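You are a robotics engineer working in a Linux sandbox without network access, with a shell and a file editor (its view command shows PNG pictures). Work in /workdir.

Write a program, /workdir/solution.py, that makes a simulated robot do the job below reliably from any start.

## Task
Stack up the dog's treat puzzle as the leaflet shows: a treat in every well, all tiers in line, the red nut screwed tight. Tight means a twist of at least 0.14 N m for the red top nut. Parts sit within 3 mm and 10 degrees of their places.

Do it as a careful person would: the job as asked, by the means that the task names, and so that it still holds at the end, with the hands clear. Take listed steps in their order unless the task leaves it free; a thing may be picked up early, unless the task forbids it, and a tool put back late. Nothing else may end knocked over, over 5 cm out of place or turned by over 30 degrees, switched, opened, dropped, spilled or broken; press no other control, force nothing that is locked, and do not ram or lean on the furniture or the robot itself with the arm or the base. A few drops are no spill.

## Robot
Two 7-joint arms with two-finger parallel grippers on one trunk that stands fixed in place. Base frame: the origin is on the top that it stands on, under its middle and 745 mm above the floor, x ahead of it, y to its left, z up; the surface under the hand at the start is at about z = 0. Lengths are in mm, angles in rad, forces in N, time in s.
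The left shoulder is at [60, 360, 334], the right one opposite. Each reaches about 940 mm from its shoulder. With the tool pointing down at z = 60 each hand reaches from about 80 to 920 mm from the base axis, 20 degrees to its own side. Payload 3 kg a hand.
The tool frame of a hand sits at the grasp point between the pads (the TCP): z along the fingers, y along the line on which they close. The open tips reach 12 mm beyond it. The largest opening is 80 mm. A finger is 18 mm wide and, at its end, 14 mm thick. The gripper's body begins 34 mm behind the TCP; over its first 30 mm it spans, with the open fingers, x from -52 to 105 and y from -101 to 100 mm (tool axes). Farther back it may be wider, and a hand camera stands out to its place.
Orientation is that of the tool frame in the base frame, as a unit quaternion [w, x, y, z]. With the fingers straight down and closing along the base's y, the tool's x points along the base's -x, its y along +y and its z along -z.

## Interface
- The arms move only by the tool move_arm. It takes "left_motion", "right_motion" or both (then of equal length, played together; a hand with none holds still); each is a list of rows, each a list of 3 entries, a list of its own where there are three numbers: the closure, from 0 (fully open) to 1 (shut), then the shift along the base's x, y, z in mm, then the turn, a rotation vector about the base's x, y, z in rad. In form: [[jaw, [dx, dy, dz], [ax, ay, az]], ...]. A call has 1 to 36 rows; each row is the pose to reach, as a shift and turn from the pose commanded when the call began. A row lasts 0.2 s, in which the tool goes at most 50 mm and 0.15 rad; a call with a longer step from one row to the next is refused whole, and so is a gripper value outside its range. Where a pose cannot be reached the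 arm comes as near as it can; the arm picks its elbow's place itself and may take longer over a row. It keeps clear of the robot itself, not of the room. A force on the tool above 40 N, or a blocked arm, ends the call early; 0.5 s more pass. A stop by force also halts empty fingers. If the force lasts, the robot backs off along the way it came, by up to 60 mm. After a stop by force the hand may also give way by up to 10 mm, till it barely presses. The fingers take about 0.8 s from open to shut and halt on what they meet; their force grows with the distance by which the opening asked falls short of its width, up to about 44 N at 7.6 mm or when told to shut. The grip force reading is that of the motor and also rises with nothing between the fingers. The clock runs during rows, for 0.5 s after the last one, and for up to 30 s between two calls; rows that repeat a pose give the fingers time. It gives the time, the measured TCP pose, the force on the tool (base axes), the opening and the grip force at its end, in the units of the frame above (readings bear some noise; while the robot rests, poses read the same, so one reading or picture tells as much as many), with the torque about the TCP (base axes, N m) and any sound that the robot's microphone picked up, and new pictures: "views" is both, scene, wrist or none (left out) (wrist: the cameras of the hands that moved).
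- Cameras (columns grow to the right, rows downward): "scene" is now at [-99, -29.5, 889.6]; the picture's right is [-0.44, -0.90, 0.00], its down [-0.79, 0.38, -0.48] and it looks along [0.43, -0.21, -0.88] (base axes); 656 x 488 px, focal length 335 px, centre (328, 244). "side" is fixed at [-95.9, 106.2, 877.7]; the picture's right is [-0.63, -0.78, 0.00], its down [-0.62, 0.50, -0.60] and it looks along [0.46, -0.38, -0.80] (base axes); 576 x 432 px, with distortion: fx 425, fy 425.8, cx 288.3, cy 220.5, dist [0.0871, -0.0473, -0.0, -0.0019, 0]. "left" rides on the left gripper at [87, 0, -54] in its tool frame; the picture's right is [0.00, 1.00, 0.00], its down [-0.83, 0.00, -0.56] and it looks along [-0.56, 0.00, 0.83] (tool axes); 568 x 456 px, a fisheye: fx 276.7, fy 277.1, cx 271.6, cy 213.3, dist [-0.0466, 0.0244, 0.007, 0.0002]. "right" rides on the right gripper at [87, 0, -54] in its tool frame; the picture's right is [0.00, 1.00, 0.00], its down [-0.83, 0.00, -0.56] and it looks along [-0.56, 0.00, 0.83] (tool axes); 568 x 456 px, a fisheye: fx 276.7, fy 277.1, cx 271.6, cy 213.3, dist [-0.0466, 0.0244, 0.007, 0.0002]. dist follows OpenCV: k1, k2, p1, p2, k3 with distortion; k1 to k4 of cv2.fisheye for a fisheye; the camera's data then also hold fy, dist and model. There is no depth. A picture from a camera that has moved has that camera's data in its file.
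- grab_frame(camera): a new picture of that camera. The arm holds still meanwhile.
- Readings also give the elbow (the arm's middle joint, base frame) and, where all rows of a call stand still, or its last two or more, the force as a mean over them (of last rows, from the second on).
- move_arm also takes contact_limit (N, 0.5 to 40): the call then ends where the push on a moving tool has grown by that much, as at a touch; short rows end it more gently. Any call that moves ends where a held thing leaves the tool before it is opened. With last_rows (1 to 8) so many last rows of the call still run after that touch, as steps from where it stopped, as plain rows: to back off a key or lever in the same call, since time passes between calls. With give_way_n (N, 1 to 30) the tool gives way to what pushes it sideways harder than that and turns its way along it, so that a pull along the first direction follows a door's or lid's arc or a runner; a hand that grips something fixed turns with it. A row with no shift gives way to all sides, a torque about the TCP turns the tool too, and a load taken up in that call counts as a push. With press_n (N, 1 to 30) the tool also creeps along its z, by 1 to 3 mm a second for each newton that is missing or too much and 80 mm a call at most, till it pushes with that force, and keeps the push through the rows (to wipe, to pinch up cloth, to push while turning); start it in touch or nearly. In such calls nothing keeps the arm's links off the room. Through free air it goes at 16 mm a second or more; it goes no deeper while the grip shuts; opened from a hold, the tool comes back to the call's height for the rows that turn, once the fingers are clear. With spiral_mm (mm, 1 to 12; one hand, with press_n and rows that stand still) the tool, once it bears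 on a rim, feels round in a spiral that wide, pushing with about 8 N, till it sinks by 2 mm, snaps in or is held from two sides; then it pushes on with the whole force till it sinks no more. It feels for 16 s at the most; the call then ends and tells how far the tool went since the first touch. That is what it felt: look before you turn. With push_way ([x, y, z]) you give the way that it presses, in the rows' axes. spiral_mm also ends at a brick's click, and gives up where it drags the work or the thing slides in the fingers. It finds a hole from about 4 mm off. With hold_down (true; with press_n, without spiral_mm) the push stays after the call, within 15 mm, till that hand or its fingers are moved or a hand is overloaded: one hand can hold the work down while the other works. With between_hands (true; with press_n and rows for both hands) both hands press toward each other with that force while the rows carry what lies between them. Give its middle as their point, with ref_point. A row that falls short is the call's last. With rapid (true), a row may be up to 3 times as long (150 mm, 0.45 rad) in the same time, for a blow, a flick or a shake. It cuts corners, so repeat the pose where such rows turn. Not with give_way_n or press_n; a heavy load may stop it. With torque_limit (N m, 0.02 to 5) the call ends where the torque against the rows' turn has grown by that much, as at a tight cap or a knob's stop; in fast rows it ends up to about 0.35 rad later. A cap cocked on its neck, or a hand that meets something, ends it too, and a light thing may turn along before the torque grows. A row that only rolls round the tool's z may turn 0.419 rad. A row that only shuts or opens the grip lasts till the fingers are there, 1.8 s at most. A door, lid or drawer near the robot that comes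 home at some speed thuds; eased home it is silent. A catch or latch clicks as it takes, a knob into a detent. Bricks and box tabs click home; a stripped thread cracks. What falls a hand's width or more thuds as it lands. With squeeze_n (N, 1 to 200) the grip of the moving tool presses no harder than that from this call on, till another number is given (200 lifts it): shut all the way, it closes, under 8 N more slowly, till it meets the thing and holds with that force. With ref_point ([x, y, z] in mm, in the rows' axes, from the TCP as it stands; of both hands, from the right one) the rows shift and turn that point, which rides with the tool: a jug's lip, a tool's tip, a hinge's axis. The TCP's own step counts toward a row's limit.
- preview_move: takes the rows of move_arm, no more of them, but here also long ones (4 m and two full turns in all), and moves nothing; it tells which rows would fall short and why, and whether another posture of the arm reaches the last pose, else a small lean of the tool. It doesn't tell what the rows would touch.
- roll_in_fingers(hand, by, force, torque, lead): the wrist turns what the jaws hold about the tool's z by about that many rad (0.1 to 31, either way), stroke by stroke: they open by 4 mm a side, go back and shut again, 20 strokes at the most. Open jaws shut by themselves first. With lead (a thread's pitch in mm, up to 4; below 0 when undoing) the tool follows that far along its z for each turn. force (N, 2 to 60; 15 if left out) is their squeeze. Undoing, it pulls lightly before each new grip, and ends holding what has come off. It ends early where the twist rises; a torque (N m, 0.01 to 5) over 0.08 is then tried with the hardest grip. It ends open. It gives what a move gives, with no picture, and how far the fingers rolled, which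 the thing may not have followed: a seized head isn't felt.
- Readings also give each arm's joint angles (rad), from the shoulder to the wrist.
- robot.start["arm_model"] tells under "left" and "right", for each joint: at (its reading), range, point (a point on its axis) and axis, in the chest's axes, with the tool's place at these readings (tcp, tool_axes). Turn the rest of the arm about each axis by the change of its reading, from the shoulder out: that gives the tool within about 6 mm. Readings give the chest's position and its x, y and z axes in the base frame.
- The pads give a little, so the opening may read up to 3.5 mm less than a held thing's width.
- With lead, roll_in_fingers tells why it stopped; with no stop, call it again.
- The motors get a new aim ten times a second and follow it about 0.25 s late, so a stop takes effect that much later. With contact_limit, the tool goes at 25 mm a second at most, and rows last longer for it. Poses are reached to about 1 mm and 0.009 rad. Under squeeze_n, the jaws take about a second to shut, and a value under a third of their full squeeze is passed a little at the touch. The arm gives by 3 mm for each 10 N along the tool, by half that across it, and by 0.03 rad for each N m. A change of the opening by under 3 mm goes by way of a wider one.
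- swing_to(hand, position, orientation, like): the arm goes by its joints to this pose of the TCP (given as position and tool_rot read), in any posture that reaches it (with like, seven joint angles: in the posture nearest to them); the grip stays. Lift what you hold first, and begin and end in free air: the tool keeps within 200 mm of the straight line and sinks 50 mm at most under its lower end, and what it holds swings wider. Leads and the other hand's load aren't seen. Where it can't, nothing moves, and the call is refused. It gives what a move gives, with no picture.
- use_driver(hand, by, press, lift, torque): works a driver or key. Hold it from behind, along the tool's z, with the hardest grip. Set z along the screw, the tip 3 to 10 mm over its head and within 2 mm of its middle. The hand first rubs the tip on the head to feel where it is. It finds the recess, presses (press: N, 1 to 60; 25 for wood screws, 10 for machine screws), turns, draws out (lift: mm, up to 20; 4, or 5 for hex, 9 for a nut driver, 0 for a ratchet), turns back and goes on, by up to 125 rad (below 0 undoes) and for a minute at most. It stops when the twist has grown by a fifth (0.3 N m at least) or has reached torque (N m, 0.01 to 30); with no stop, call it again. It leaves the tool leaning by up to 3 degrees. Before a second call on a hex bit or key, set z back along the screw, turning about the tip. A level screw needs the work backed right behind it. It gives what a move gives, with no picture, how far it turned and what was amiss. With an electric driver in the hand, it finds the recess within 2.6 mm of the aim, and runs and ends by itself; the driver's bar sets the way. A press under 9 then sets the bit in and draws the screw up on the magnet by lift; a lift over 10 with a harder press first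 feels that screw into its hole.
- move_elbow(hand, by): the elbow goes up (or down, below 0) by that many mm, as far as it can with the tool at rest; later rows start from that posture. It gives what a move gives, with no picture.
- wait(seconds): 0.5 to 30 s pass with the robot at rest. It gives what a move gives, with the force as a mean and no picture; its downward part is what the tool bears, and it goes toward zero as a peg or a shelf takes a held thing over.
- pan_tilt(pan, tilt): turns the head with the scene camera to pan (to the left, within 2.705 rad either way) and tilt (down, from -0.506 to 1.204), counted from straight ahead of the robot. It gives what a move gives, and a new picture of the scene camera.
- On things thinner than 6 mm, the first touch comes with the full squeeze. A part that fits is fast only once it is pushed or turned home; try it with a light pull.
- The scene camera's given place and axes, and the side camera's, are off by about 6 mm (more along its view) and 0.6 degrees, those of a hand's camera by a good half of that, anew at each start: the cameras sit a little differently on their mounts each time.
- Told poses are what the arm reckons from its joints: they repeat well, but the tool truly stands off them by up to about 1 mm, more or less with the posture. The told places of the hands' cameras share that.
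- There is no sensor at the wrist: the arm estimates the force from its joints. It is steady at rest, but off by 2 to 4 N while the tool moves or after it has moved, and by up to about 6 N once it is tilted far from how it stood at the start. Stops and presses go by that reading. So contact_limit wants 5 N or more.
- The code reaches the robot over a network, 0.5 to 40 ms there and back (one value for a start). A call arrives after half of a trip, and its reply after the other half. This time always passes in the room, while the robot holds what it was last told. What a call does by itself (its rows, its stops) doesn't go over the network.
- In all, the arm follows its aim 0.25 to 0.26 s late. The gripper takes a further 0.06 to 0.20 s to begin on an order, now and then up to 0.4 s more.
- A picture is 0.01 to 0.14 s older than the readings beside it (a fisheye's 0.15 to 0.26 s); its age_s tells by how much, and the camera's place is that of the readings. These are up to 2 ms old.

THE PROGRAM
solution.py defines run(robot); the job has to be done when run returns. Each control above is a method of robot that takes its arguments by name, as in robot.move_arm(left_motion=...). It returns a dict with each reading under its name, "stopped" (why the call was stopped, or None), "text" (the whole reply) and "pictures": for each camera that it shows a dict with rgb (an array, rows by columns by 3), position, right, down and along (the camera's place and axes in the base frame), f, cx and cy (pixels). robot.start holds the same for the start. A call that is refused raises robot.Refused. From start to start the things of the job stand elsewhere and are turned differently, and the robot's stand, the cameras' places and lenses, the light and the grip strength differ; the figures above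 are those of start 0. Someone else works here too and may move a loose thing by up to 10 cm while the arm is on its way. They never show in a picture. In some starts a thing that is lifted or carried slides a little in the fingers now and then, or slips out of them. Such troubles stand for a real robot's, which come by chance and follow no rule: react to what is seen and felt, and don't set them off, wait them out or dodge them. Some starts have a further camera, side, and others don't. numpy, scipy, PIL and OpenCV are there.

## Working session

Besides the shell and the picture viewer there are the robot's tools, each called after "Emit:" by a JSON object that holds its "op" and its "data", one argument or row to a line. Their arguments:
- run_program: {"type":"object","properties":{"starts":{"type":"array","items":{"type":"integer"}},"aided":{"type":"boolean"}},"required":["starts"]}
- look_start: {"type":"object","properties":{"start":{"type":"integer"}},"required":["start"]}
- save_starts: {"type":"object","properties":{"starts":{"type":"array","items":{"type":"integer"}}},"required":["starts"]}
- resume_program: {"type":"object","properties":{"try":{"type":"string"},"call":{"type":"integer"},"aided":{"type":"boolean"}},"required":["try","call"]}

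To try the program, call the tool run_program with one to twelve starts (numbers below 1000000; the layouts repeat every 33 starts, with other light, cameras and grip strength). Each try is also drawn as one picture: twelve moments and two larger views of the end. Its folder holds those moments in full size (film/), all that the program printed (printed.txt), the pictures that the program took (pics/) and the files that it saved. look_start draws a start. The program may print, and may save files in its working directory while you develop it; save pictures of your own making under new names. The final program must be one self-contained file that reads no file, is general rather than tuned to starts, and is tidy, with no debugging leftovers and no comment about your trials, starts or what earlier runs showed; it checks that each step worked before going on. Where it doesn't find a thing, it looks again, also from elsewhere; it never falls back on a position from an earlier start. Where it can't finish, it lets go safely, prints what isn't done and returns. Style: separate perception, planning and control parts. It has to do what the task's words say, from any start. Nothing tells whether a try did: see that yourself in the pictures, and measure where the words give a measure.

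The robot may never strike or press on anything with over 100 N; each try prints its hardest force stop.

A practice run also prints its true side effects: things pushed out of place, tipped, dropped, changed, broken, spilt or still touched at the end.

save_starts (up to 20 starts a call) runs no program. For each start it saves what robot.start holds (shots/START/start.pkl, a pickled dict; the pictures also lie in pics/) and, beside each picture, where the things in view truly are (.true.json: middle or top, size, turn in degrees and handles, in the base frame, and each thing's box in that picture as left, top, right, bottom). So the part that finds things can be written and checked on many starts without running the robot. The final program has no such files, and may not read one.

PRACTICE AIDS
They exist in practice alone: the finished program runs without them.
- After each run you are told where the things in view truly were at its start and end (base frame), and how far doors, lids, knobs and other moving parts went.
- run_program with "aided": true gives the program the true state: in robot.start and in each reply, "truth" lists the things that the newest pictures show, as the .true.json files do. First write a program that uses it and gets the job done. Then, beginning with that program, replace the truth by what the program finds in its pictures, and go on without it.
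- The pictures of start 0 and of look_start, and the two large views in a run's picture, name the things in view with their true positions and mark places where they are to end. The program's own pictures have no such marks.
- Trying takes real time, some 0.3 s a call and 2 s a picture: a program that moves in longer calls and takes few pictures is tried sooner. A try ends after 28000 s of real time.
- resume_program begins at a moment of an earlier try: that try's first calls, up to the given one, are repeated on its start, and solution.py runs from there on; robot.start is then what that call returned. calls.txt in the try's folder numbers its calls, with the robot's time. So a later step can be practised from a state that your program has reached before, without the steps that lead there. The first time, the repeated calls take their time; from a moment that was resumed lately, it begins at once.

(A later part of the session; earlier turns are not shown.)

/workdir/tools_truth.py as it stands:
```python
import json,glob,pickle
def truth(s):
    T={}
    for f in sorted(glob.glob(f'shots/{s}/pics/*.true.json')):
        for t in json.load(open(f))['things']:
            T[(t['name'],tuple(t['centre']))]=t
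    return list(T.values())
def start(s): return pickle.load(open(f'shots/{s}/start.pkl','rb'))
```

```bash
cd /workdir; for n in 'puzzle base' 'toy board' leaflet teal orange purple yellow 'nut' ; do grep "$n" all.txt | sort | uniq -c; done | cut -c1-110; grep treats all.txt | cut -c1-50 | sort | uniq -c; grep '==' all.txt | cut -c1-160 | tail -20
```

```text
      1    puzzle base [286, -336, 74] [200, 120, 127] -45.0 0 [10.0, 137.0]
      1    puzzle base [322, -230, 74] [200, 120, 127] -45.0 0 [10.0, 137.0]
     31    puzzle base [357, -265, 74] [200, 120, 127] -45.0 0 [10.0, 137.0]
      1    white toy board [329, -293, 5] [620, 310, 10] -45.0 0 [0.0, 10.0]
      1    white toy board [364, -187, 5] [620, 310, 10] -45.0 0 [0.0, 10.0]
     31    white toy board [400, -223, 5] [620, 310, 10] -45.0 0 [0.0, 10.0]
      1    puzzle leaflet [572, -145, 133] [420, 193, 265] -46.0 0 [0.0, 265.0]
      1    puzzle leaflet [594, -28, 133] [420, 193, 265] -45.0 0 [0.0, 265.0]
     20    puzzle leaflet [629, -64, 133] [420, 193, 265] -45.0 0 [0.0, 265.0]
      1    puzzle leaflet [629, -64, 133] [420, 193, 265] -46.0 0 [0.0, 265.0]
      1    puzzle leaflet [631, -65, 133] [420, 193, 265] -43.0 0 [0.0, 265.0]
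      1    puzzle leaflet [635, -63, 133] [420, 193, 265] -45.0 0 [0.0, 265.0]
      1    puzzle leaflet [639, -68, 133] [420, 193, 265] -45.0 0 [0.0, 265.0]
      1    puzzle leaflet [639, -71, 133] [420, 193, 265] -47.0 0 [0.0, 265.0]
      1    puzzle leaflet [640, -72, 133] [420, 193, 265] -47.0 0 [0.0, 265.0]
      1    puzzle leaflet [643, -65, 133] [420, 193, 265] -45.0 0 [0.0, 265.0]
      1    puzzle leaflet [647, -79, 133] [420, 193, 265] -43.0 0 [0.0, 265.0]
      1    puzzle leaflet [650, -77, 133] [420, 193, 265] -44.0 0 [0.0, 265.0]
      1    puzzle leaflet [658, -90, 133] [420, 193, 265] -46.0 0 [0.0, 265.0]
      1    puzzle leaflet [661, -90, 133] [420, 193, 265] -46.0 0 [0.0, 265.0]
      1    teal puzzle tier [408, -522, 11] [160, 54, 22] -55.0 0 [0.0, 22.0]
      1    teal puzzle tier [436, -502, 19] [160, 54, 22] -145.0 6 [-1.0, 39.0]
      1    teal puzzle tier [453, -544, 11] [160, 54, 22] 140.0 0 [0.0, 22.0]
      1    teal puzzle tier [506, -493, 21] [160, 54, 22] -119.0 0 [10.0, 32.0]
      1    teal puzzle tier [529, -488, 21] [160, 54, 22] -119.0 0 [10.0, 32.0]
      1    teal puzzle tier [545, -438, 21] [160, 54, 22] -135.0 0 [10.0, 32.0]
      1    teal puzzle tier [567, -510, 20] [160, 54, 22] 170.0 8 [-2.0, 41.0]
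      1    teal puzzle tier [604, -466, 20] [160, 54, 22] -14.0 8 [-2.0, 42.0]
      1    teal puzzle tier [611, -358, 21] [160, 54, 22] -112.0 0 [10.0, 32.0]
      2    teal puzzle tier [615, -368, 21] [160, 54, 22] -135.0 0 [10.0, 32.0]
      1    teal puzzle tier [617, -423, 21] [160, 54, 22] -39.0 0 [10.0, 32.0]
      1    teal puzzle tier [618, -479, 17] [160, 54, 22] -159.0 9 [-1.0, 36.0]
      1    teal puzzle tier [635, -355, 21] [160, 54, 22] 48.0 0 [10.0, 32.0]
      1    teal puzzle tier [636, -405, 21] [160, 54, 22] -44.0 0 [10.0, 32.0]
      1    teal puzzle tier [648, -407, 21] [160, 54, 22] -19.0 0 [10.0, 32.0]
      1    teal puzzle tier [651, -440, 19] [160, 54, 22] -76.0 7 [-2.0, 39.0]
      1    teal puzzle tier [654, -460, 16] [160, 54, 22] 27.0 7 [-1.0, 34.0]
      1    teal puzzle tier [659, -455, 18] [160, 54, 22] -41.0 5 [-1.0, 36.0]
      1    teal puzzle tier [661, -385, 21] [160, 54, 22] 122.0 0 [10.0, 32.0]
      1    teal puzzle tier [663, -447, 16] [160, 54, 22] 63.0 8 [-1.0, 34.0]
      1    teal puzzle tier [665, -424, 19] [160, 54, 22] -49.0 6 [-1.0, 39.0]
      1    teal puzzle tier [670, -362, 21] [160, 54, 22] 152.0 0 [10.0, 32.0]
      1    teal puzzle tier [677, -389, 21] [160, 54, 22] -86.0 9 [-2.0, 43.0]
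      1    teal puzzle tier [678, -406, 17] [160, 54, 22] 43.0 13 [0.0, 34.0]
      1    teal puzzle tier [680, -400, 20] [160, 54, 22] 131.0 7 [-1.0, 40.0]
      1    teal puzzle tier [680, -409, 19] [160, 54, 22] 121.0 6 [-1.0, 39.0]
      1    teal puzzle tier [685, -420, 17] [160, 54, 22] 2.0 7 [-2.0, 37.0]
      1    teal puzzle tier [689, -355, 21] [160, 54, 22] 147.0 0 [10.0, 32.0]
      1    teal puzzle tier [690, -411, 18] [160, 54, 22] -28.0 6 [-1.0, 38.0]
      1    teal puzzle tier [700, -406, 17] [160, 54, 22] -161.0 8 [-1.0, 35.0]
      1    teal puzzle tier [703, -374, 20] [160, 54, 22] 156.0 7 [-2.0, 41.0]
      1    teal puzzle tier [707, -386, 17] [160, 54, 22] -133.0 12 [0.0, 33.0]
      1    orange puzzle tier [197, 9, 21] [160, 54, 22] -27.0 0 [10.0, 32.0]
      1    orange puzzle tier [209, -315, 11] [160, 54, 22] 149.0 0 [0.0, 22.0]
      1    orange puzzle tier [212, -339, 16] [160, 54, 22] -136.0 4 [-1.0, 33.0]
      1    orange puzzle tier [233, -332, 16] [160, 54, 22] 158.0 7 [-1.0, 34.0]
      1    orange puzzle tier [248, -141, 21] [160, 54, 22] -135.0 0 [10.0, 32.0]
      1    orange puzzle tier [269, 38, 21] [160, 54, 22] -57.0 0 [10.0, 32.0]
      1    orange puzzle tier [281, -45, 21] [160, 54, 22] -141.0 0 [10.0, 32.0]
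      1    orange puzzle tier [283, -35, 21] [160, 54, 22] -135.0 0 [10.0, 32.0]
      1    orange puzzle tier [293, -102, 21] [160, 54, 22] 44.0 0 [10.0, 32.0]
      1    orange puzzle tier [301, -86, 21] [160, 54, 22] -131.0 0 [10.0, 32.0]
     13    orange puzzle tier [318, -71, 21] [160, 54, 22] -135.0 0 [10.0, 32.0]
      1    orange puzzle tier [325, 11, 21] [160, 54, 22] -37.0 0 [10.0, 32.0]
      1    orange puzzle tier [326, -29, 21] [160, 54, 22] 1.0 0 [10.0, 32.0]
      1    orange puzzle tier [346, 33, 21] [160, 54, 22] -137.0 0 [10.0, 32.0]
      1    orange puzzle tier [349, -116, 21] [160, 54, 22] 135.0 0 [10.0, 32.0]
      1    orange puzzle tier [368, -69, 21] [160, 54, 22] -62.0 0 [10.0, 32.0]
      1    orange puzzle tier [374, -66, 21] [160, 54, 22] -24.0 0 [10.0, 32.0]
      1    orange puzzle tier [391, -47, 21] [160, 54, 22] 145.0 0 [10.0, 32.0]
      1    orange puzzle tier [417, -97, 21] [160, 54, 22] 123.0 0 [10.0, 32.0]
      1    orange puzzle tier [516, -165, 21] [160, 54, 22] 133.0 0 [10.0, 32.0]
      1    orange puzzle tier [96, -86, 21] [160, 54, 22] 66.0 13 [-2.0, 43.0]
      1    purple puzzle tier [104, -131, 21] [160, 54, 22] -55.0 1 [9.0, 32.0]
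      1    purple puzzle tier [151, 25, 17] [160, 54, 22] -43.0 5 [-1.0, 36.0]
      1    purple puzzle tier [172, -4, 19] [160, 54, 22] 48.0 17 [0.0, 39.0]
      1    purple puzzle tier [178, 10, 18] [160, 54, 22] -136.0 15 [0.0, 36.0]
      1    purple puzzle tier [183, 36, 17] [160, 54, 22] -150.0 10 [-1.0, 35.0]
      1    purple puzzle tier [185, 15, 18] [160, 54, 22] 49.0 14 [0.0, 37.0]
      1    purple puzzle tier [188, 22, 18] [160, 54, 22] -144.0 13 [-1.0, 37.0]
      1    purple puzzle tier [196, 50, 18] [160, 54, 22] 3.0 7 [-2.0, 38.0]
      1    purple puzzle tier [197, -37, 21] [160, 54, 22] -109.0 0 [10.0, 32.0]
      1    purple puzzle tier [197, 18, 20] [160, 54, 22] 52.0 16 [-1.0, 41.0]
      1    purple puzzle tier [203, -80, 21] [160, 54, 22] 29.0 0 [10.0, 32.0]
      1    purple puzzle tier [204, -55, 21] [160, 54, 22] -141.0 0 [10.0, 32.0]
      1    purple puzzle tier [207, -325, 11] [160, 54, 22] 123.0 0 [0.0, 22.0]
      1    purple puzzle tier [212, 3, 21] [160, 54, 22] -69.0 0 [10.0, 32.0]
      1    purple puzzle tier [216, -11, 21] [160, 54, 22] -110.0 0 [10.0, 32.0]
      1    purple puzzle tier [217, 41, 20] [160, 54, 22] 146.0 7 [-1.0, 42.0]
      1    purple puzzle tier [219, 28, 21] [160, 54, 22] -135.0 0 [10.0, 32.0]
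      1    purple puzzle tier [221, -41, 21] [160, 54, 22] -156.0 0 [10.0, 32.0]
      1    purple puzzle tier [230, 11, 21] [160, 54, 22] 38.0 0 [10.0, 32.0]
      1    purple puzzle tier [236, 20, 21] [160, 54, 22] 180.0 0 [10.0, 32.0]
      1    purple puzzle tier [245, 15, 21] [160, 54, 22] -85.0 0 [10.0, 32.0]
      1    purple puzzle tier [251, 35, 21] [160, 54, 22] 25.0 0 [10.0, 32.0]
      1    purple puzzle tier [252, 38, 21] [160, 54, 22] -164.0 0 [10.0, 32.0]
      5    purple puzzle tier [255, -7, 21] [160, 54, 22] -135.0 0 [10.0, 32.0]
      1    purple puzzle tier [263, 24, 21] [160, 54, 22] -121.0 0 [10.0, 32.0]
      1    purple puzzle tier [265, 8, 21] [160, 54, 22] -123.0 0 [10.0, 32.0]
      1    purple puzzle tier [278, -15, 21] [160, 54, 22] -134.0 0 [10.0, 32.0]
      1    purple puzzle tier [305, 38, 21] [160, 54, 22] -157.0 0 [10.0, 32.0]
      1    purple puzzle tier [81, -206, 11] [160, 54, 22] -54.0 0 [0.0, 22.0]
      1    yellow puzzle cover [473, -536, 15] [160, 54, 14] 74.0 7 [-2.0, 32.0]
      1    yellow puzzle cover [481, -375, 17] [160, 54, 14] -135.0 0 [10.0, 24.0]
      1    yellow puzzle cover [493, -548, 16] [160, 54, 14] -136.0 7 [-1.0, 33.0]
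      1    yellow puzzle cover [509, -525, 17] [160, 54, 14] 74.0 0 [10.0, 24.0]
      1    yellow puzzle cover [515, -348, 17] [160, 54, 14] 50.0 0 [10.0, 24.0]
      1    yellow puzzle cover [516, -269, 17] [160, 54, 14] -135.0 0 [10.0, 24.0]
      1    yellow puzzle cover [522, -352, 17] [160, 54, 14] 47.0 0 [10.0, 24.0]
      1    yellow puzzle cover [541, -242, 17] [160, 54, 14] 103.0 0 [10.0, 24.0]
      1    yellow puzzle cover [543, -242, 17] [160, 54, 14] -83.0 0 [10.0, 24.0]
      1    yellow puzzle cover [544, -247, 17] [160, 54, 14] 130.0 0 [10.0, 24.0]
     16    yellow puzzle cover [552, -304, 17] [160, 54, 14] -135.0 0 [10.0, 24.0]
      1    yellow puzzle cover [558, -233, 17] [160, 54, 14] -43.0 0 [10.0, 24.0]
      1    yellow puzzle cover [560, -250, 17] [160, 54, 14] 156.0 0 [10.0, 24.0]
      1    yellow puzzle cover [564, -324, 17] [160, 54, 14] -135.0 0 [10.0, 24.0]
      1    yellow puzzle cover [575, -227, 17] [160, 54, 14] -53.0 0 [10.0, 24.0]
      1    yellow puzzle cover [653, -453, 12] [160, 54, 14] -142.0 11 [0.0, 24.0]
      1    yellow puzzle cover [661, -439, 13] [160, 54, 14] 35.0 9 [-1.0, 26.0]
      1    yellow puzzle cover [699, -357, 17] [160, 54, 14] -55.0 0 [10.0, 24.0]
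      1    red top nut [189, -274, 11] [36, 36, 22] -150.0 0 [0.0, 23.0]
      1    red top nut [200, -274, 11] [36, 36, 22] -112.0 0 [0.0, 23.0]
      1    red top nut [207, 38, 18] [36, 36, 22] -29.0 25 [-2.0, 37.0]
      1    red top nut [225, -303, 11] [36, 36, 22] -63.0 0 [0.0, 23.0]
      1    red top nut [289, -366, 11] [36, 36, 22] 70.0 0 [0.0, 23.0]
      1    red top nut [317, -86, 21] [36, 36, 22] 68.0 0 [10.0, 33.0]
      1    red top nut [324, -380, 18] [36, 36, 22] 79.0 25 [-3.0, 38.0]
      1    red top nut [348, -444, 11] [36, 36, 22] -73.0 0 [0.0, 23.0]
      1    red top nut [386, -109, 21] [36, 36, 22] 0.0 0 [10.0, 33.0]
      1    red top nut [389, -158, 21] [36, 36, 22] 178.0 0 [10.0, 33.0]
      1    red top nut [403, -460, 18] [36, 36, 22] 133.0 24 [0.0, 36.0]
      1    red top nut [407, -160, 21] [36, 36, 22] -5.0 0 [10.0, 33.0]
      1    red top nut [412, -483, 11] [36, 36, 22] -59.0 0 [0.0, 23.0]
      1    red top nut [414, -157, 21] [36, 36, 22] 40.0 0 [10.0, 33.0]
      1    red top nut [417, -137, 21] [36, 36, 22] -88.0 0 [10.0, 33.0]
      1    red top nut [418, -112, 21] [36, 36, 22] -7.0 0 [10.0, 33.0]
      1    red top nut [424, -67, 21] [36, 36, 22] 103.0 0 [10.0, 33.0]
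      1    red top nut [438, -209, 21] [36, 36, 22] -102.0 0 [10.0, 33.0]
      1    red top nut [453, -124, 21] [36, 36, 22] 110.0 0 [10.0, 33.0]
      1    red top nut [460, -459, 21] [36, 36, 22] 44.0 0 [10.0, 33.0]
      1    red top nut [471, -112, 21] [36, 36, 22] 139.0 0 [10.0, 33.0]
      1    red top nut [473, -354, 21] [36, 36, 22] -90.0 0 [10.0, 33.0]
      1    red top nut [480, -190, 21] [36, 36, 22] -68.0 0 [10.0, 33.0]
      1    red top nut [482, -176, 21] [36, 36, 22] 65.0 0 [10.0, 33.0]
      1    red top nut [494, -271, 21] [36, 36, 22] 69.0 0 [10.0, 33.0]
      1    red top nut [509, -245, 21] [36, 36, 22] 82.0 0 [10.0, 33.0]
      1    red top nut [510, -163, 21] [36, 36, 22] -153.0 0 [10.0, 33.0]
      1    red top nut [526, -229, 21] [36, 36, 22] -153.0 0 [10.0, 33.0]
      1    red top nut [527, -210, 21] [36, 36, 22] -120.0 0 [10.0, 33.0]
      1    red top nut [545, -171, 21] [36, 36, 22] -174.0 0 [10.0, 33.0]
      1    red top nut [609, -356, 21] [36, 36, 22] 48.0 0 [10.0, 33.0]
      1    red top nut [626, -344, 21] [36, 36, 22] -120.0 0 [10.0, 33.0]
      1    red top nut [673, -418, 11] [36, 36, 22] 65.0 0 [0.0, 23.0]
     11    treats 8 round dog treat [24.0, 23.0, 15.0] [(1
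      7    treats 8 round dog treat [24.0, 23.0, 15.0] [(2
      4    treats 8 round dog treat [24.0, 23.0, 15.0] [(3
      8    treats 8 round dog treat [24.0, 23.0, 15.0] [(4
      2    treats 8 round dog treat [24.0, 23.0, 15.0] [(5
      1    treats 8 round dog treat [24.0, 23.0, 15.0] [(9
== 13 [557.7, -46.4, 345.2] [312.2, -474.3, 361.5] [-0.716, 0.958] True [-103.   -49.6  898. ] 252.5 (488, 656, 3) (456, 568, 3) 276.7 fisheye
== 14 [577.4, -38.0, 321.7] [395.6, -510.3, 314.9] [-0.401, 1.07] True [-97.4 -26.6 890. ] 288.2 (488, 656, 3) (456, 568, 3) 276.7 fisheye
== 15 [551.2, -41.6, 278.5] [482.2, -501.9, 330.4] [-0.777, 1.105] True [-113.5  -45.9  887.5] 259.7 (488, 656, 3) (456, 568, 3) 276.7 fisheye
== 16 [588.8, -76.1, 336.3] [443.8, -503.6, 316.1] [-0.48, 1.082] True [-100.4  -30.9  889.1] 331.2 (488, 656, 3) (456, 568, 3) 276.7 fisheye
== 17 [556.8, -54.1, 333.5] [372.7, -450.8, 314.4] [-0.271, 1.054] True [-93.4 -18.5 891. ] 302.3 (488, 656, 3) (456, 568, 3) 276.7 fisheye
== 18 [558.0, -44.8, 341.7] [360.5, -489.5, 300.8] [-0.489, 1.077] True [-100.4  -31.7  889.4] 249.6 (488, 656, 3) (456, 568, 3) 276.7 fisheye
== 19 [619.0, -21.8, 344.0] [389.9, -434.4, 355.0] [-0.18, 1.077] True [-93.6 -12.1 889.5] 304.3 (488, 656, 3) (456, 568, 3) 276.7 fisheye
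== 20 [531.4, -48.4, 311.3] [412.9, -515.7, 271.0] [-0.278, 1.068] True [-94.5 -18.7 890. ] 265.7 (488, 656, 3) (456, 568, 3) 276.7 fisheye
== 21 [557.3, -53.0, 317.2] [421.6, -476.0, 364.5] [-0.433, 1.052] True [-97.  -29.2 890.7] 292.6 (488, 656, 3) (456, 568, 3) 276.7 fisheye
== 22 [580.8, -19.3, 363.6] [377.2, -500.7, 330.7] [-0.213, 1.129] True [-97.8 -13.5 886.1] 264.2 (488, 656, 3) (456, 568, 3) 276.7 fisheye
== 23 [484.9, -15.7, 276.8] [433.7, -517.8, 316.1] [-0.393, 1.087] True [-98.4 -25.5 888.8] 285.1 (488, 656, 3) (456, 568, 3) 276.7 fisheye
== 24 [556.3, -62.2, 351.4] [422.9, -511.1, 362.8] [-0.532, 1.101] True [-103.4  -33.3  887.8] 266.1 (488, 656, 3) (456, 568, 3) 276.7 fisheye
== 25 [579.5, -68.4, 291.0] [394.8, -461.8, 275.0] [-0.648, 1.035] True [-103.8  -42.5  892.3] 321.1 (488, 656, 3) (456, 568, 3) 276.7 fisheye
== 26 [551.2, -97.2, 291.7] [346.9, -466.4, 344.4] [-0.304, 1.08] True [-95.8 -20.1 889.3] 259.8 (488, 656, 3) (456, 568, 3) 276.7 fisheye
== 27 [557.0, -54.4, 349.9] [396.2, -542.2, 283.4] [-0.63, 1.054] True [-104.1  -40.6  891. ] 292.1 (488, 656, 3) (456, 568, 3) 276.7 fisheye
== 28 [522.9, -57.9, 301.7] [321.7, -480.4, 310.3] [-0.625, 1.133] True [-108.6  -37.   885.7] 306.2 (488, 656, 3) (456, 568, 3) 276.7 fisheye
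== 29 [484.0, -24.0, 289.0] [397.8, -492.6, 357.8] [-0.469, 1.1] True [-101.4  -29.8  887.9] 323.2 (488, 656, 3) (456, 568, 3) 276.7 fisheye
== 30 [556.7, -61.9, 277.8] [356.9, -493.2, 321.9] [-0.199, 1.087] True [-94.5 -13.2 888.8] 267.6 (488, 656, 3) (456, 568, 3) 276.7 fisheye
== 31 [544.6, -91.8, 293.7] [373.0, -450.0, 265.0] [-0.401, 1.086] True [-98.4 -26.1 888.9] 293.9 (488, 656, 3) (456, 568, 3) 276.7 fisheye
== 32 [568.8, -96.1, 255.8] [389.9, -547.3, 261.4] [-0.518, 0.988] True [-95.8 -36.5 895.5] 280.3 (488, 656, 3) (456, 568, 3) 276.7 fisheye
```

View /workdir/v/m0.png

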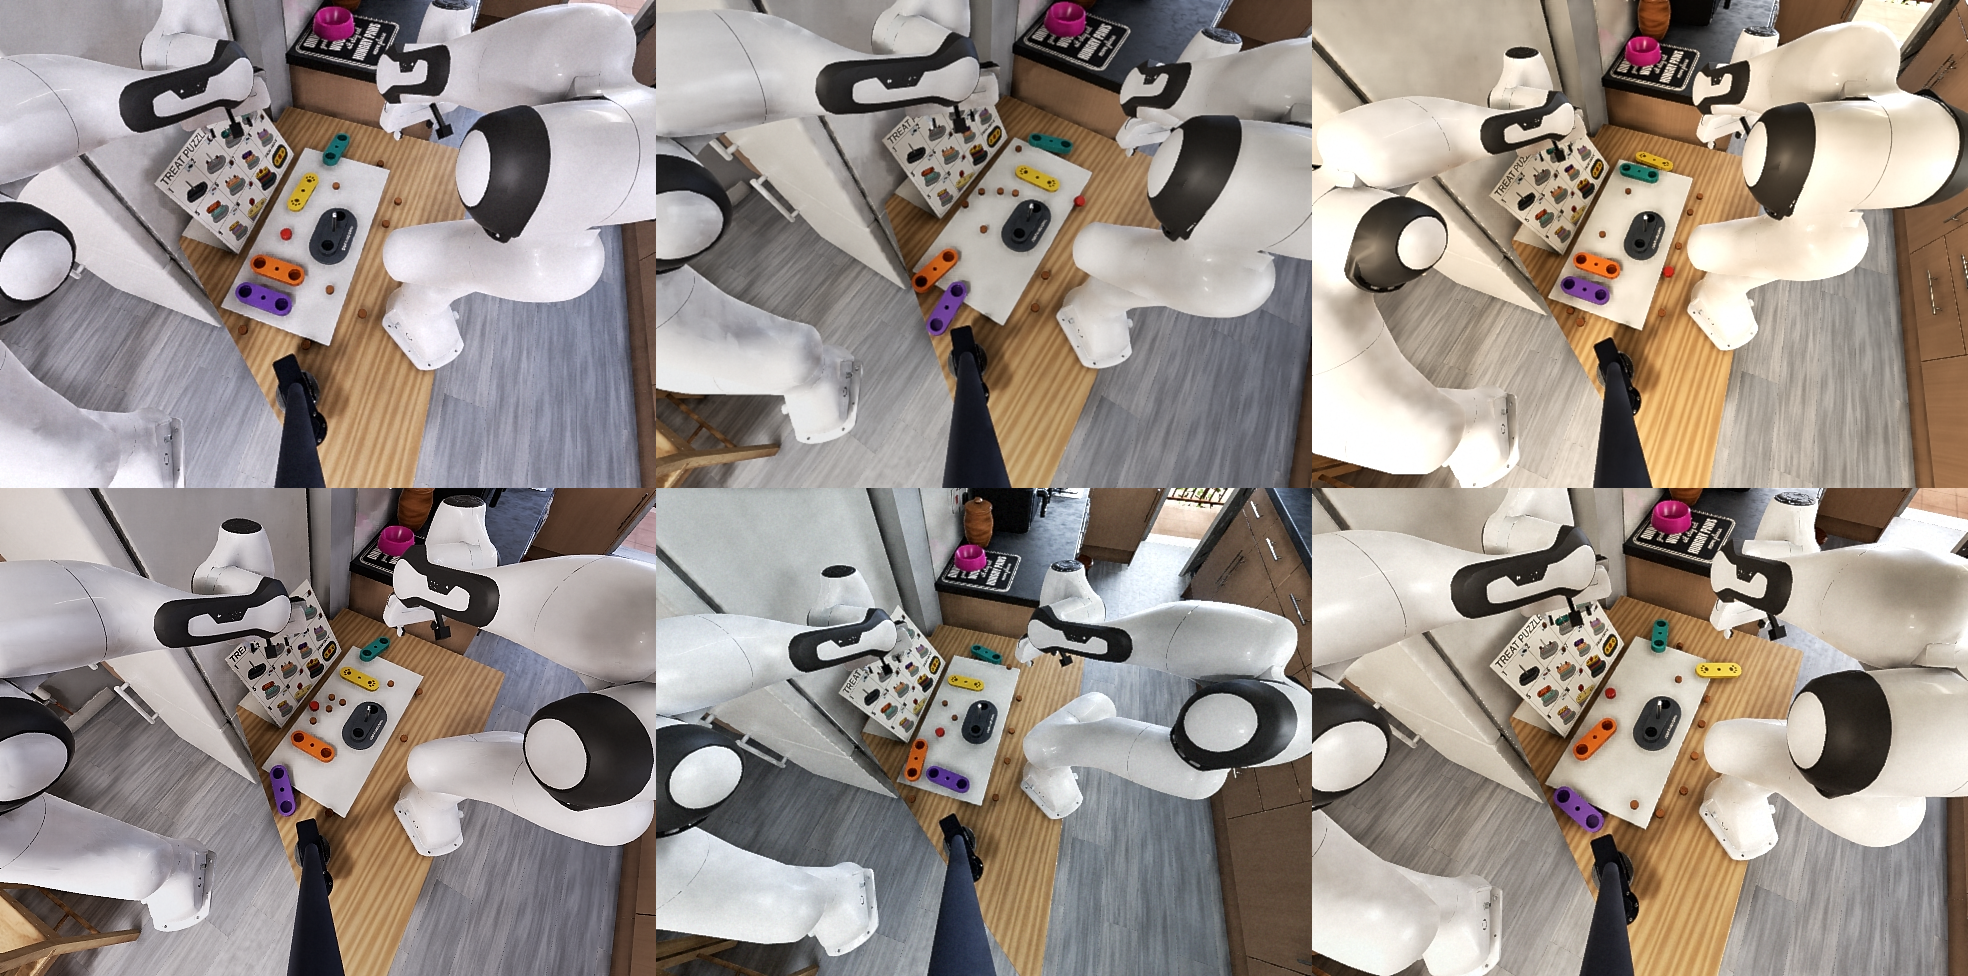

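```bash
cd /workdir; cat > cam.py <<'E'
import numpy as np, cv2
def project(p,P):
    P=np.asarray(P,float); d=P-np.asarray(p['position'])
    x=d@np.asarray(p['right']); y=d@np.asarray(p['down']); z=d@np.asarray(p['along'])
    fy=p.get('fy',p['f'])
    if p.get('model')=='fisheye':
        r=np.hypot(x,y); th=np.arctan2(r,z); k=p['dist']; t2=th*th
        td=th*(1+t2*(k[0]+t2*(k[1]+t2*(k[2]+t2*k[3])))); s=td/np.maximum(r,1e-9)
        a,b=x*s,y*s
    else:
        a,b=x/z,y/z
        if 'dist' in p:
            k1,k2,p1,p2,k3=p['dist']; r2=a*a+b*b; g=1+r2*(k1+r2*(k2+r2*k3))
            a,b=a*g+2*p1*a*b+p2*(r2+2*a*a), b*g+p1*(r2+2*b*b)+2*p2*a*b
    return np.stack([p['cx']+p['f']*a,p['cy']+fy*b],-1)
def plane(p,o,u,v,nu,nv):
    U,V=np.meshgrid(np.arange(nu),np.arange(nv))
    P=np.asarray(o)+U[...,None]*np.asarray(u)+V[...,None]*np.asarray(v)
    m=project(p,P).astype(np.float32)
    return cv2.remap(p['rgb'],m[...,0],m[...,1],cv2.INTER_CUBIC)
E
python3 -c "
from tools_truth import *
from cam import *
ims=[]
for s in [0,2,8,9,11,15]:
    L=[t for t in truth(s) if 'leaflet' in t['name']][0]
    a=np.radians(L['yaw']); u=np.array([np.cos(a),np.sin(a),0]); n=np.array([-np.sin(a),np.cos(a),0])
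    c=np.array(L['centre']); c[2]=0
    bot=c-n*96; top=c+n*40+[0,0,265]; v=(bot-top); v/=np.linalg.norm(v)
    ims.append(plane(start(s)['pictures']['left'],top-u*240-v*30,u*0.75,v*0.75,640,480))
cv2.imwrite('v/leaf.png',np.vstack([np.hstack(ims[:3]),np.hstack(ims[3:])])[...,::-1])
"
```

```text
(no output)
```

View /workdir/v/leaf.png

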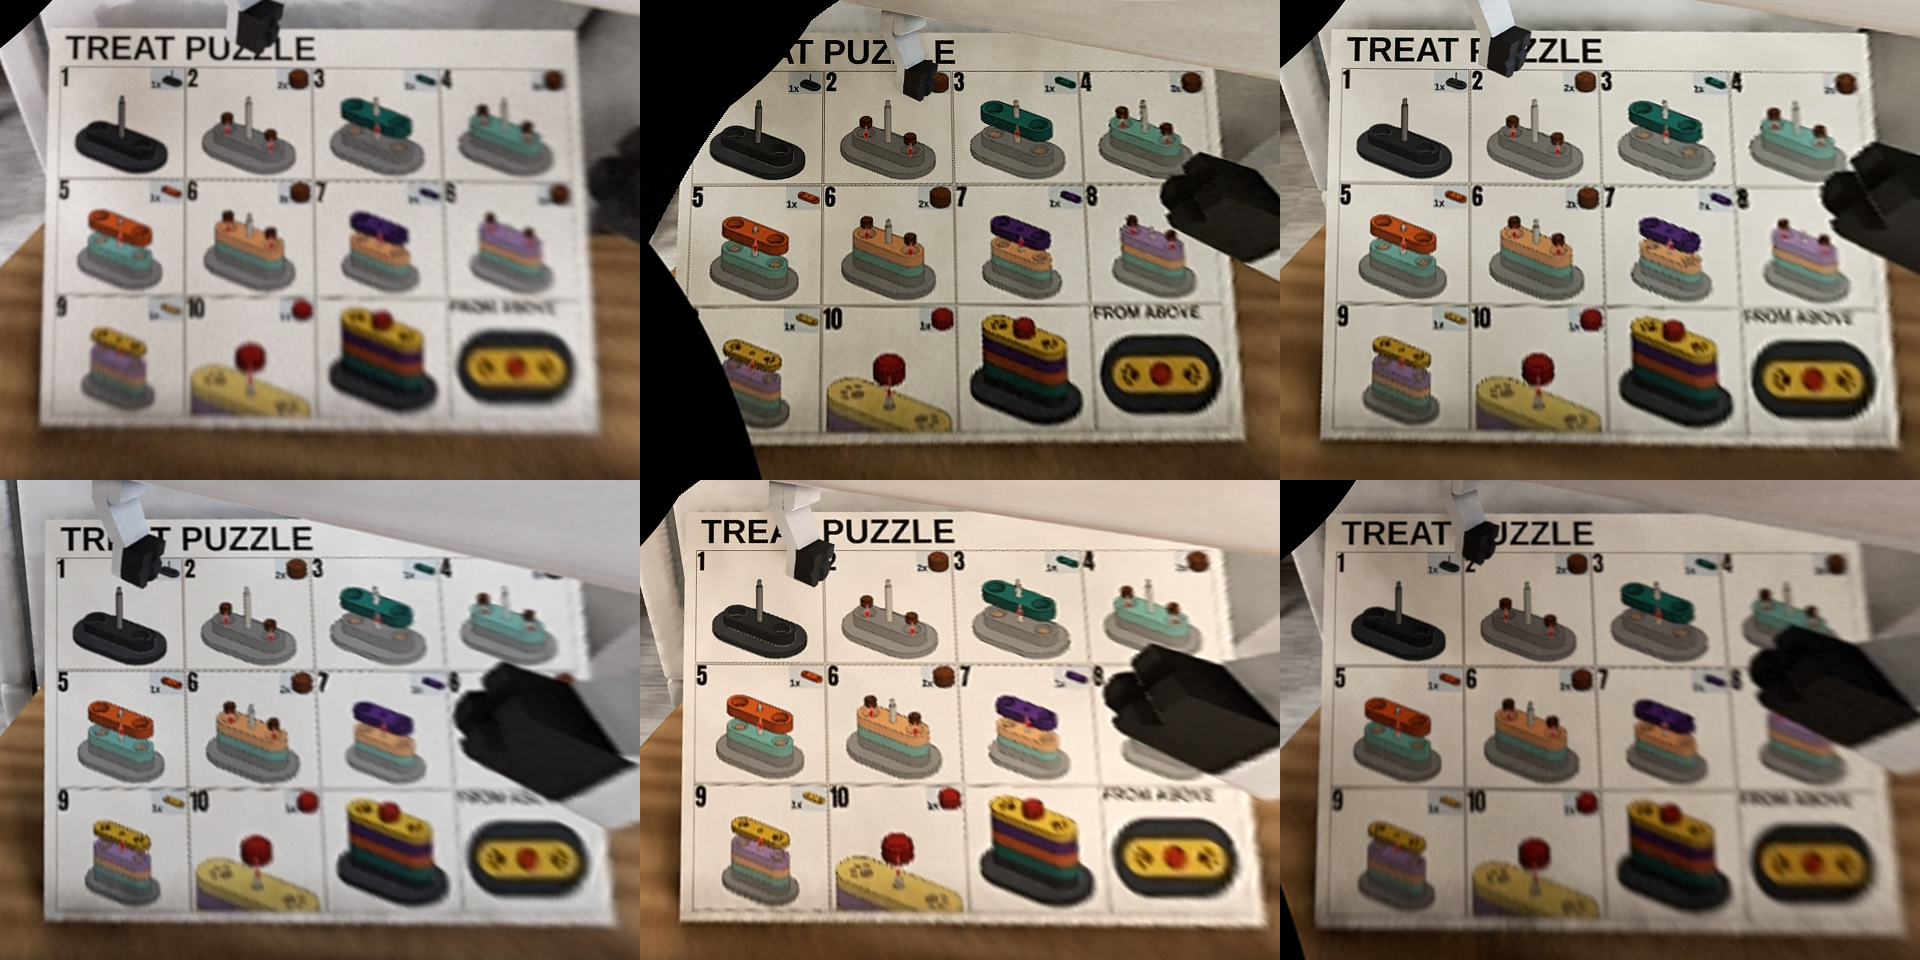

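```bash
cd /workdir; python3 -c "
from tools_truth import *
from cam import *
ims=[]
for s in range(33):
    L=[t for t in truth(s) if 'leaflet' in t['name']][0]
    a=np.radians(L['yaw']); u=np.array([np.cos(a),np.sin(a),0]); n=np.array([-np.sin(a),np.cos(a),0])
    c=np.array(L['centre']); c[2]=0
    bot=c-n*96; top=c+n*40+[0,0,265]; v=(bot-top); v/=np.linalg.norm(v)
    ims.append(plane(start(s)['pictures']['left'],top-u*220-v*0,u*1.8,v*1.8,250,180))
ims+= [ims[0]*0]*2
cv2.imwrite('v/leaf.png',np.vstack([np.hstack(ims[i:i+7]) for i in range(0,35,7)])[...,::-1])
# map of all
im=np.full((900,1100,3),255,np.uint8)
def px(p): return (int(p[0]+100),int(250-p[1]))
col={'teal':(128,128,0),'orange':(0,128,255),'purple':(200,0,128),'yellow':(0,200,200),'red':(0,0,255),'round':(20,60,120),'white':(150,150,150),'puzzle':(0,0,0)}
for s in range(33):
  for t in truth(s):
    k=t['name'].split()[0]
    if k in('round','red'): cv2.circle(im,px(t['centre']),int(t['size'][0]/2),col[k],1)
    else:
      b=cv2.boxPoints((px(t['centre']),(t['size'][0],t['size'][1]),-t['yaw'])).astype(int); cv2.polylines(im,[b],True,col[k],1)
for p in [(0,0),(60,-360)]: cv2.circle(im,px(p),10,(0,0,0),-1)
cv2.imwrite('v/map.png',im)
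import collections
print(collections.Counter([(t['tilt'],t['centre'][2]) for s in range(33) for t in truth(s) if 'treat' in t['name']]))
"
```

```text
Counter({(0, 18.0): 137, (0, 8.0): 101, (90, 12.0): 17, (33, 12.0): 3, (30, 12.0): 3, (39, 13.0): 2, (37, 12.0): 1})
```

View /workdir/v/leaf.png

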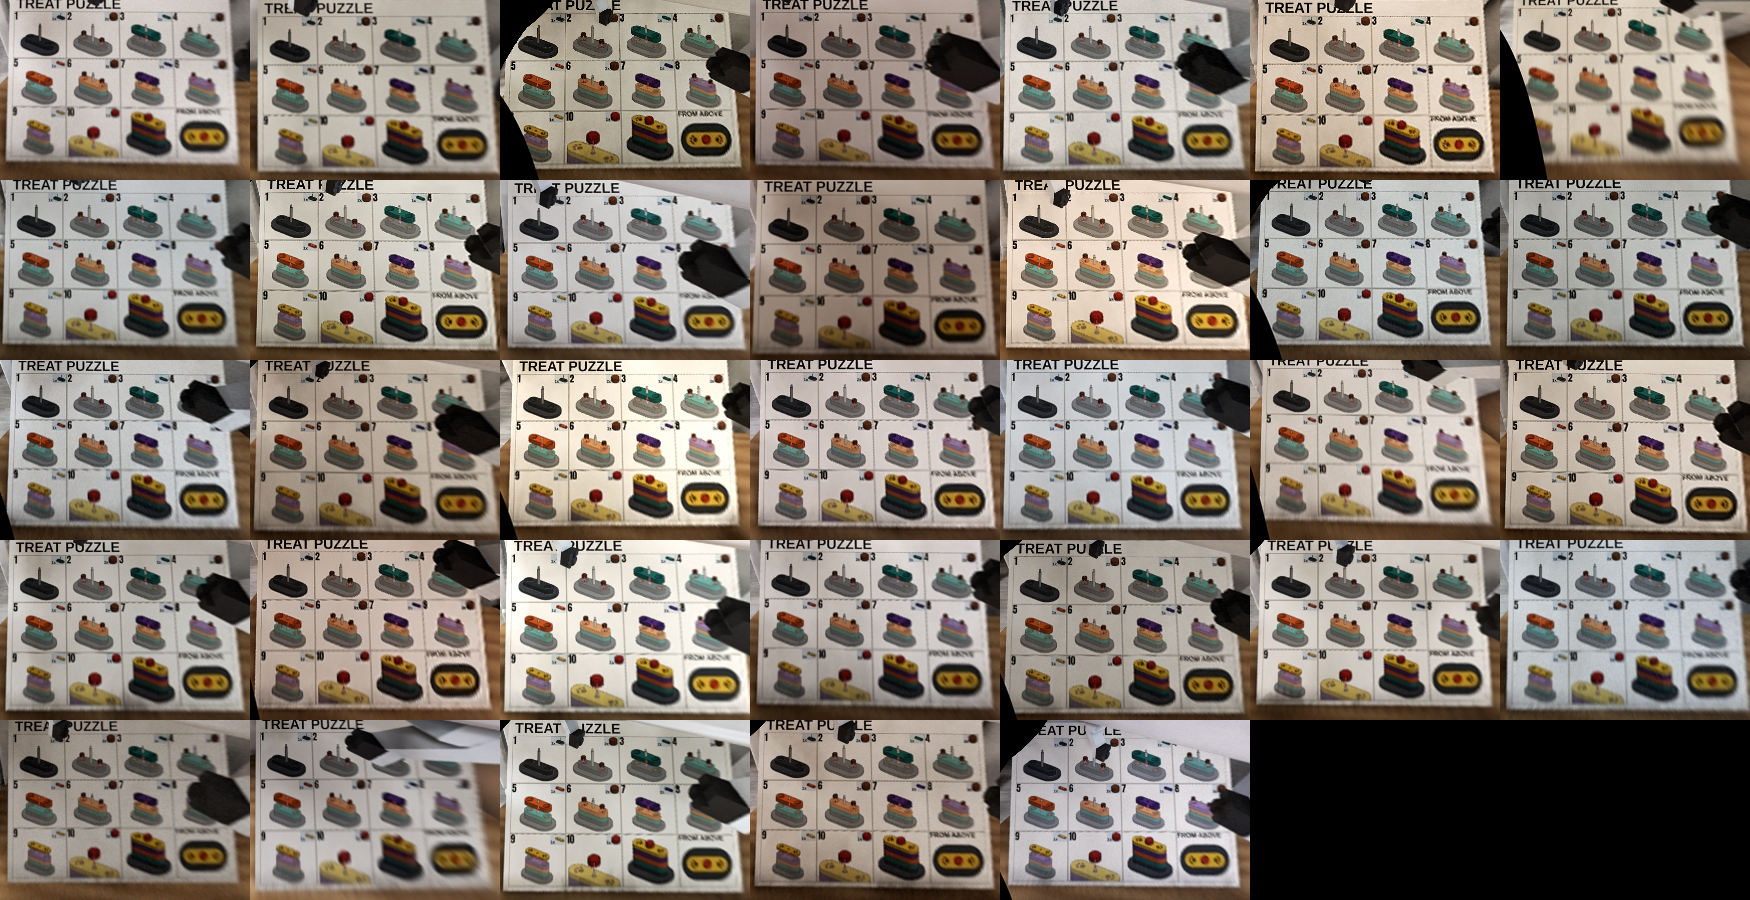

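View /workdir/v/map.png

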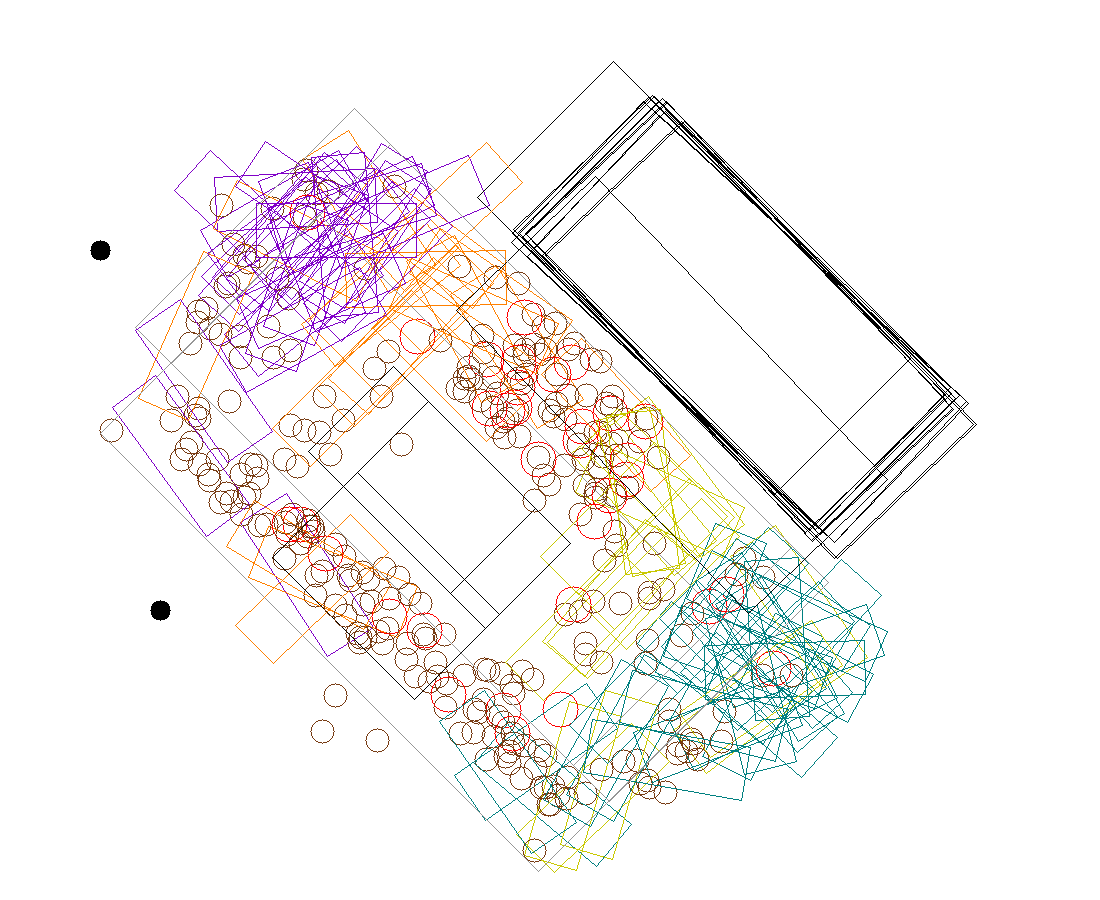

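```bash
cd /workdir; cat > lib0.py <<'E'
import numpy as np, pickle, time
from scipy.spatial.transform import Rotation as Rot
def qR(q): return Rot.from_quat([q[1],q[2],q[3],q[0]]).as_matrix()
def Rq(R):
    x,y,z,w=Rot.from_matrix(R).as_quat(); return [w,x,y,z]
DOWN=np.diag([-1.,1,-1])
def Rz(a): return Rot.from_rotvec([0,0,a]).as_matrix()
def Ry(a): return Rot.from_rotvec([0,a,0]).as_matrix()
def Rx(a): return Rot.from_rotvec([a,0,0]).as_matrix()
def ori(yaw,pitch=0): return Rz(np.radians(yaw))@DOWN@Ry(np.radians(pitch))
class R0:
    def __init__(s,robot):
        s.r=robot; s.s=robot.start; s.jaw={'left':0,'right':0}; s.log=[]
    def pose(s,h): return np.array(s.s[h+'_position']),qR(s.s[h+'_tool_rot'])
    def rows(s,h,p,R=None,jaw=None,step=45,astep=.14):
        p0,R0_=s.pose(h); R=R0_ if R is None else R
        d=np.array(p)-p0; w=Rot.from_matrix(R@R0_.T).as_rotvec()
        n=int(max(1,np.ceil(np.linalg.norm(d)/step),np.ceil(np.linalg.norm(w)/astep)))
        if jaw is not None: s.jaw[h]=jaw
        return [[s.jaw[h],list(map(float,d*i/n)),list(map(float,w*i/n))] for i in range(1,n+1)]
    def go(s,h,p,R=None,jaw=None,step=45,astep=.14,**k):
        rows=s.rows(h,p,R,jaw,step,astep)
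        s.s=s.r.move_arm(**{h+'_motion':rows},**k)
        p1,R1=s.pose(h)
        print(h,'go',np.round(p,1),'err',np.round(p1-p,1),'' if R is None else np.round(Rot.from_matrix(R1@R.T).as_rotvec(),3),s.s['stopped'],'F',s.s[h+'_wrist_force'],'open',s.s[h+'_opening'],'t',s.s['clock'])
        return s.s
    def grip(s,h,jaw,**k):
        s.jaw[h]=jaw
        s.s=s.r.move_arm(**{h+'_motion':[[jaw,[0,0,0],[0,0,0]]]},**k)
        print(h,'grip',jaw,s.s[h+'_opening'],s.s[h+'_gripper_force'],s.s[h+'_wrist_force'],s.s['stopped'],'t',s.s['clock'])
    def snap(s,c,tag=''):
        o=s.r.grab_frame(camera=c)
        s.log.append(dict(tag=tag,cam=c,pic=o['pictures'][c],state={k:v for k,v in s.s.items() if k not in('pictures',)},truth=o.get('truth')))
        pickle.dump(s.log,open('log.pkl','wb'))
        return o
E
cat lib0.py > solution.py; cat >> solution.py <<'E'
def run(robot):
    r=R0(robot)
    r.go('left',[400,100,400],ori(0))
    print(r.s['text'])
    o=r.snap('scene'); print(o.keys(), o['text'])
    def look(t,yaw,pitch,dist,tag):
        R=ori(yaw,pitch); al=R@np.array([-.562,0,.827]); cam=np.array(t)-al*dist
        r.go('right',cam-R@np.array([87,0,-54]),R); r.snap('right',tag)
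    r.go('right',[420,-330,260],ori(-45))
    look([357,-265,40],-45,0,220,'base')
    look([357,-265,40],-45,-30,220,'base')
    look([357,-265,40],45,-30,200,'base')
    look([357,-265,90],45,0,170,'base')
    look([417,-137,25],0,-20,160,'nut')
    r.go('right',[420,-250,220],ori(0,-10))
    look([544,-247,25],-45,-25,150,'cover')
    look([520,-353,18],-45,-25,120,'treat')
    look([665,-424,25],-45,-20,150,'teal')
    r.go('right',[450,-330,300],ori(0))
    r.go('left',[450,-50,330],ori(0))
    r.go('right',[430,-330,300],ori(90,30)); r.snap('right','hand')
    r.go('left',[450,-50,330],ori(-90)); r.snap('right','hand')
    r.go('left',[450,-50,330],ori(-90),jaw=1); r.grip('left',1); r.snap('right','hand');r.snap('left','hand')
    r.snap('scene')
E
```

```text
(no output)
```

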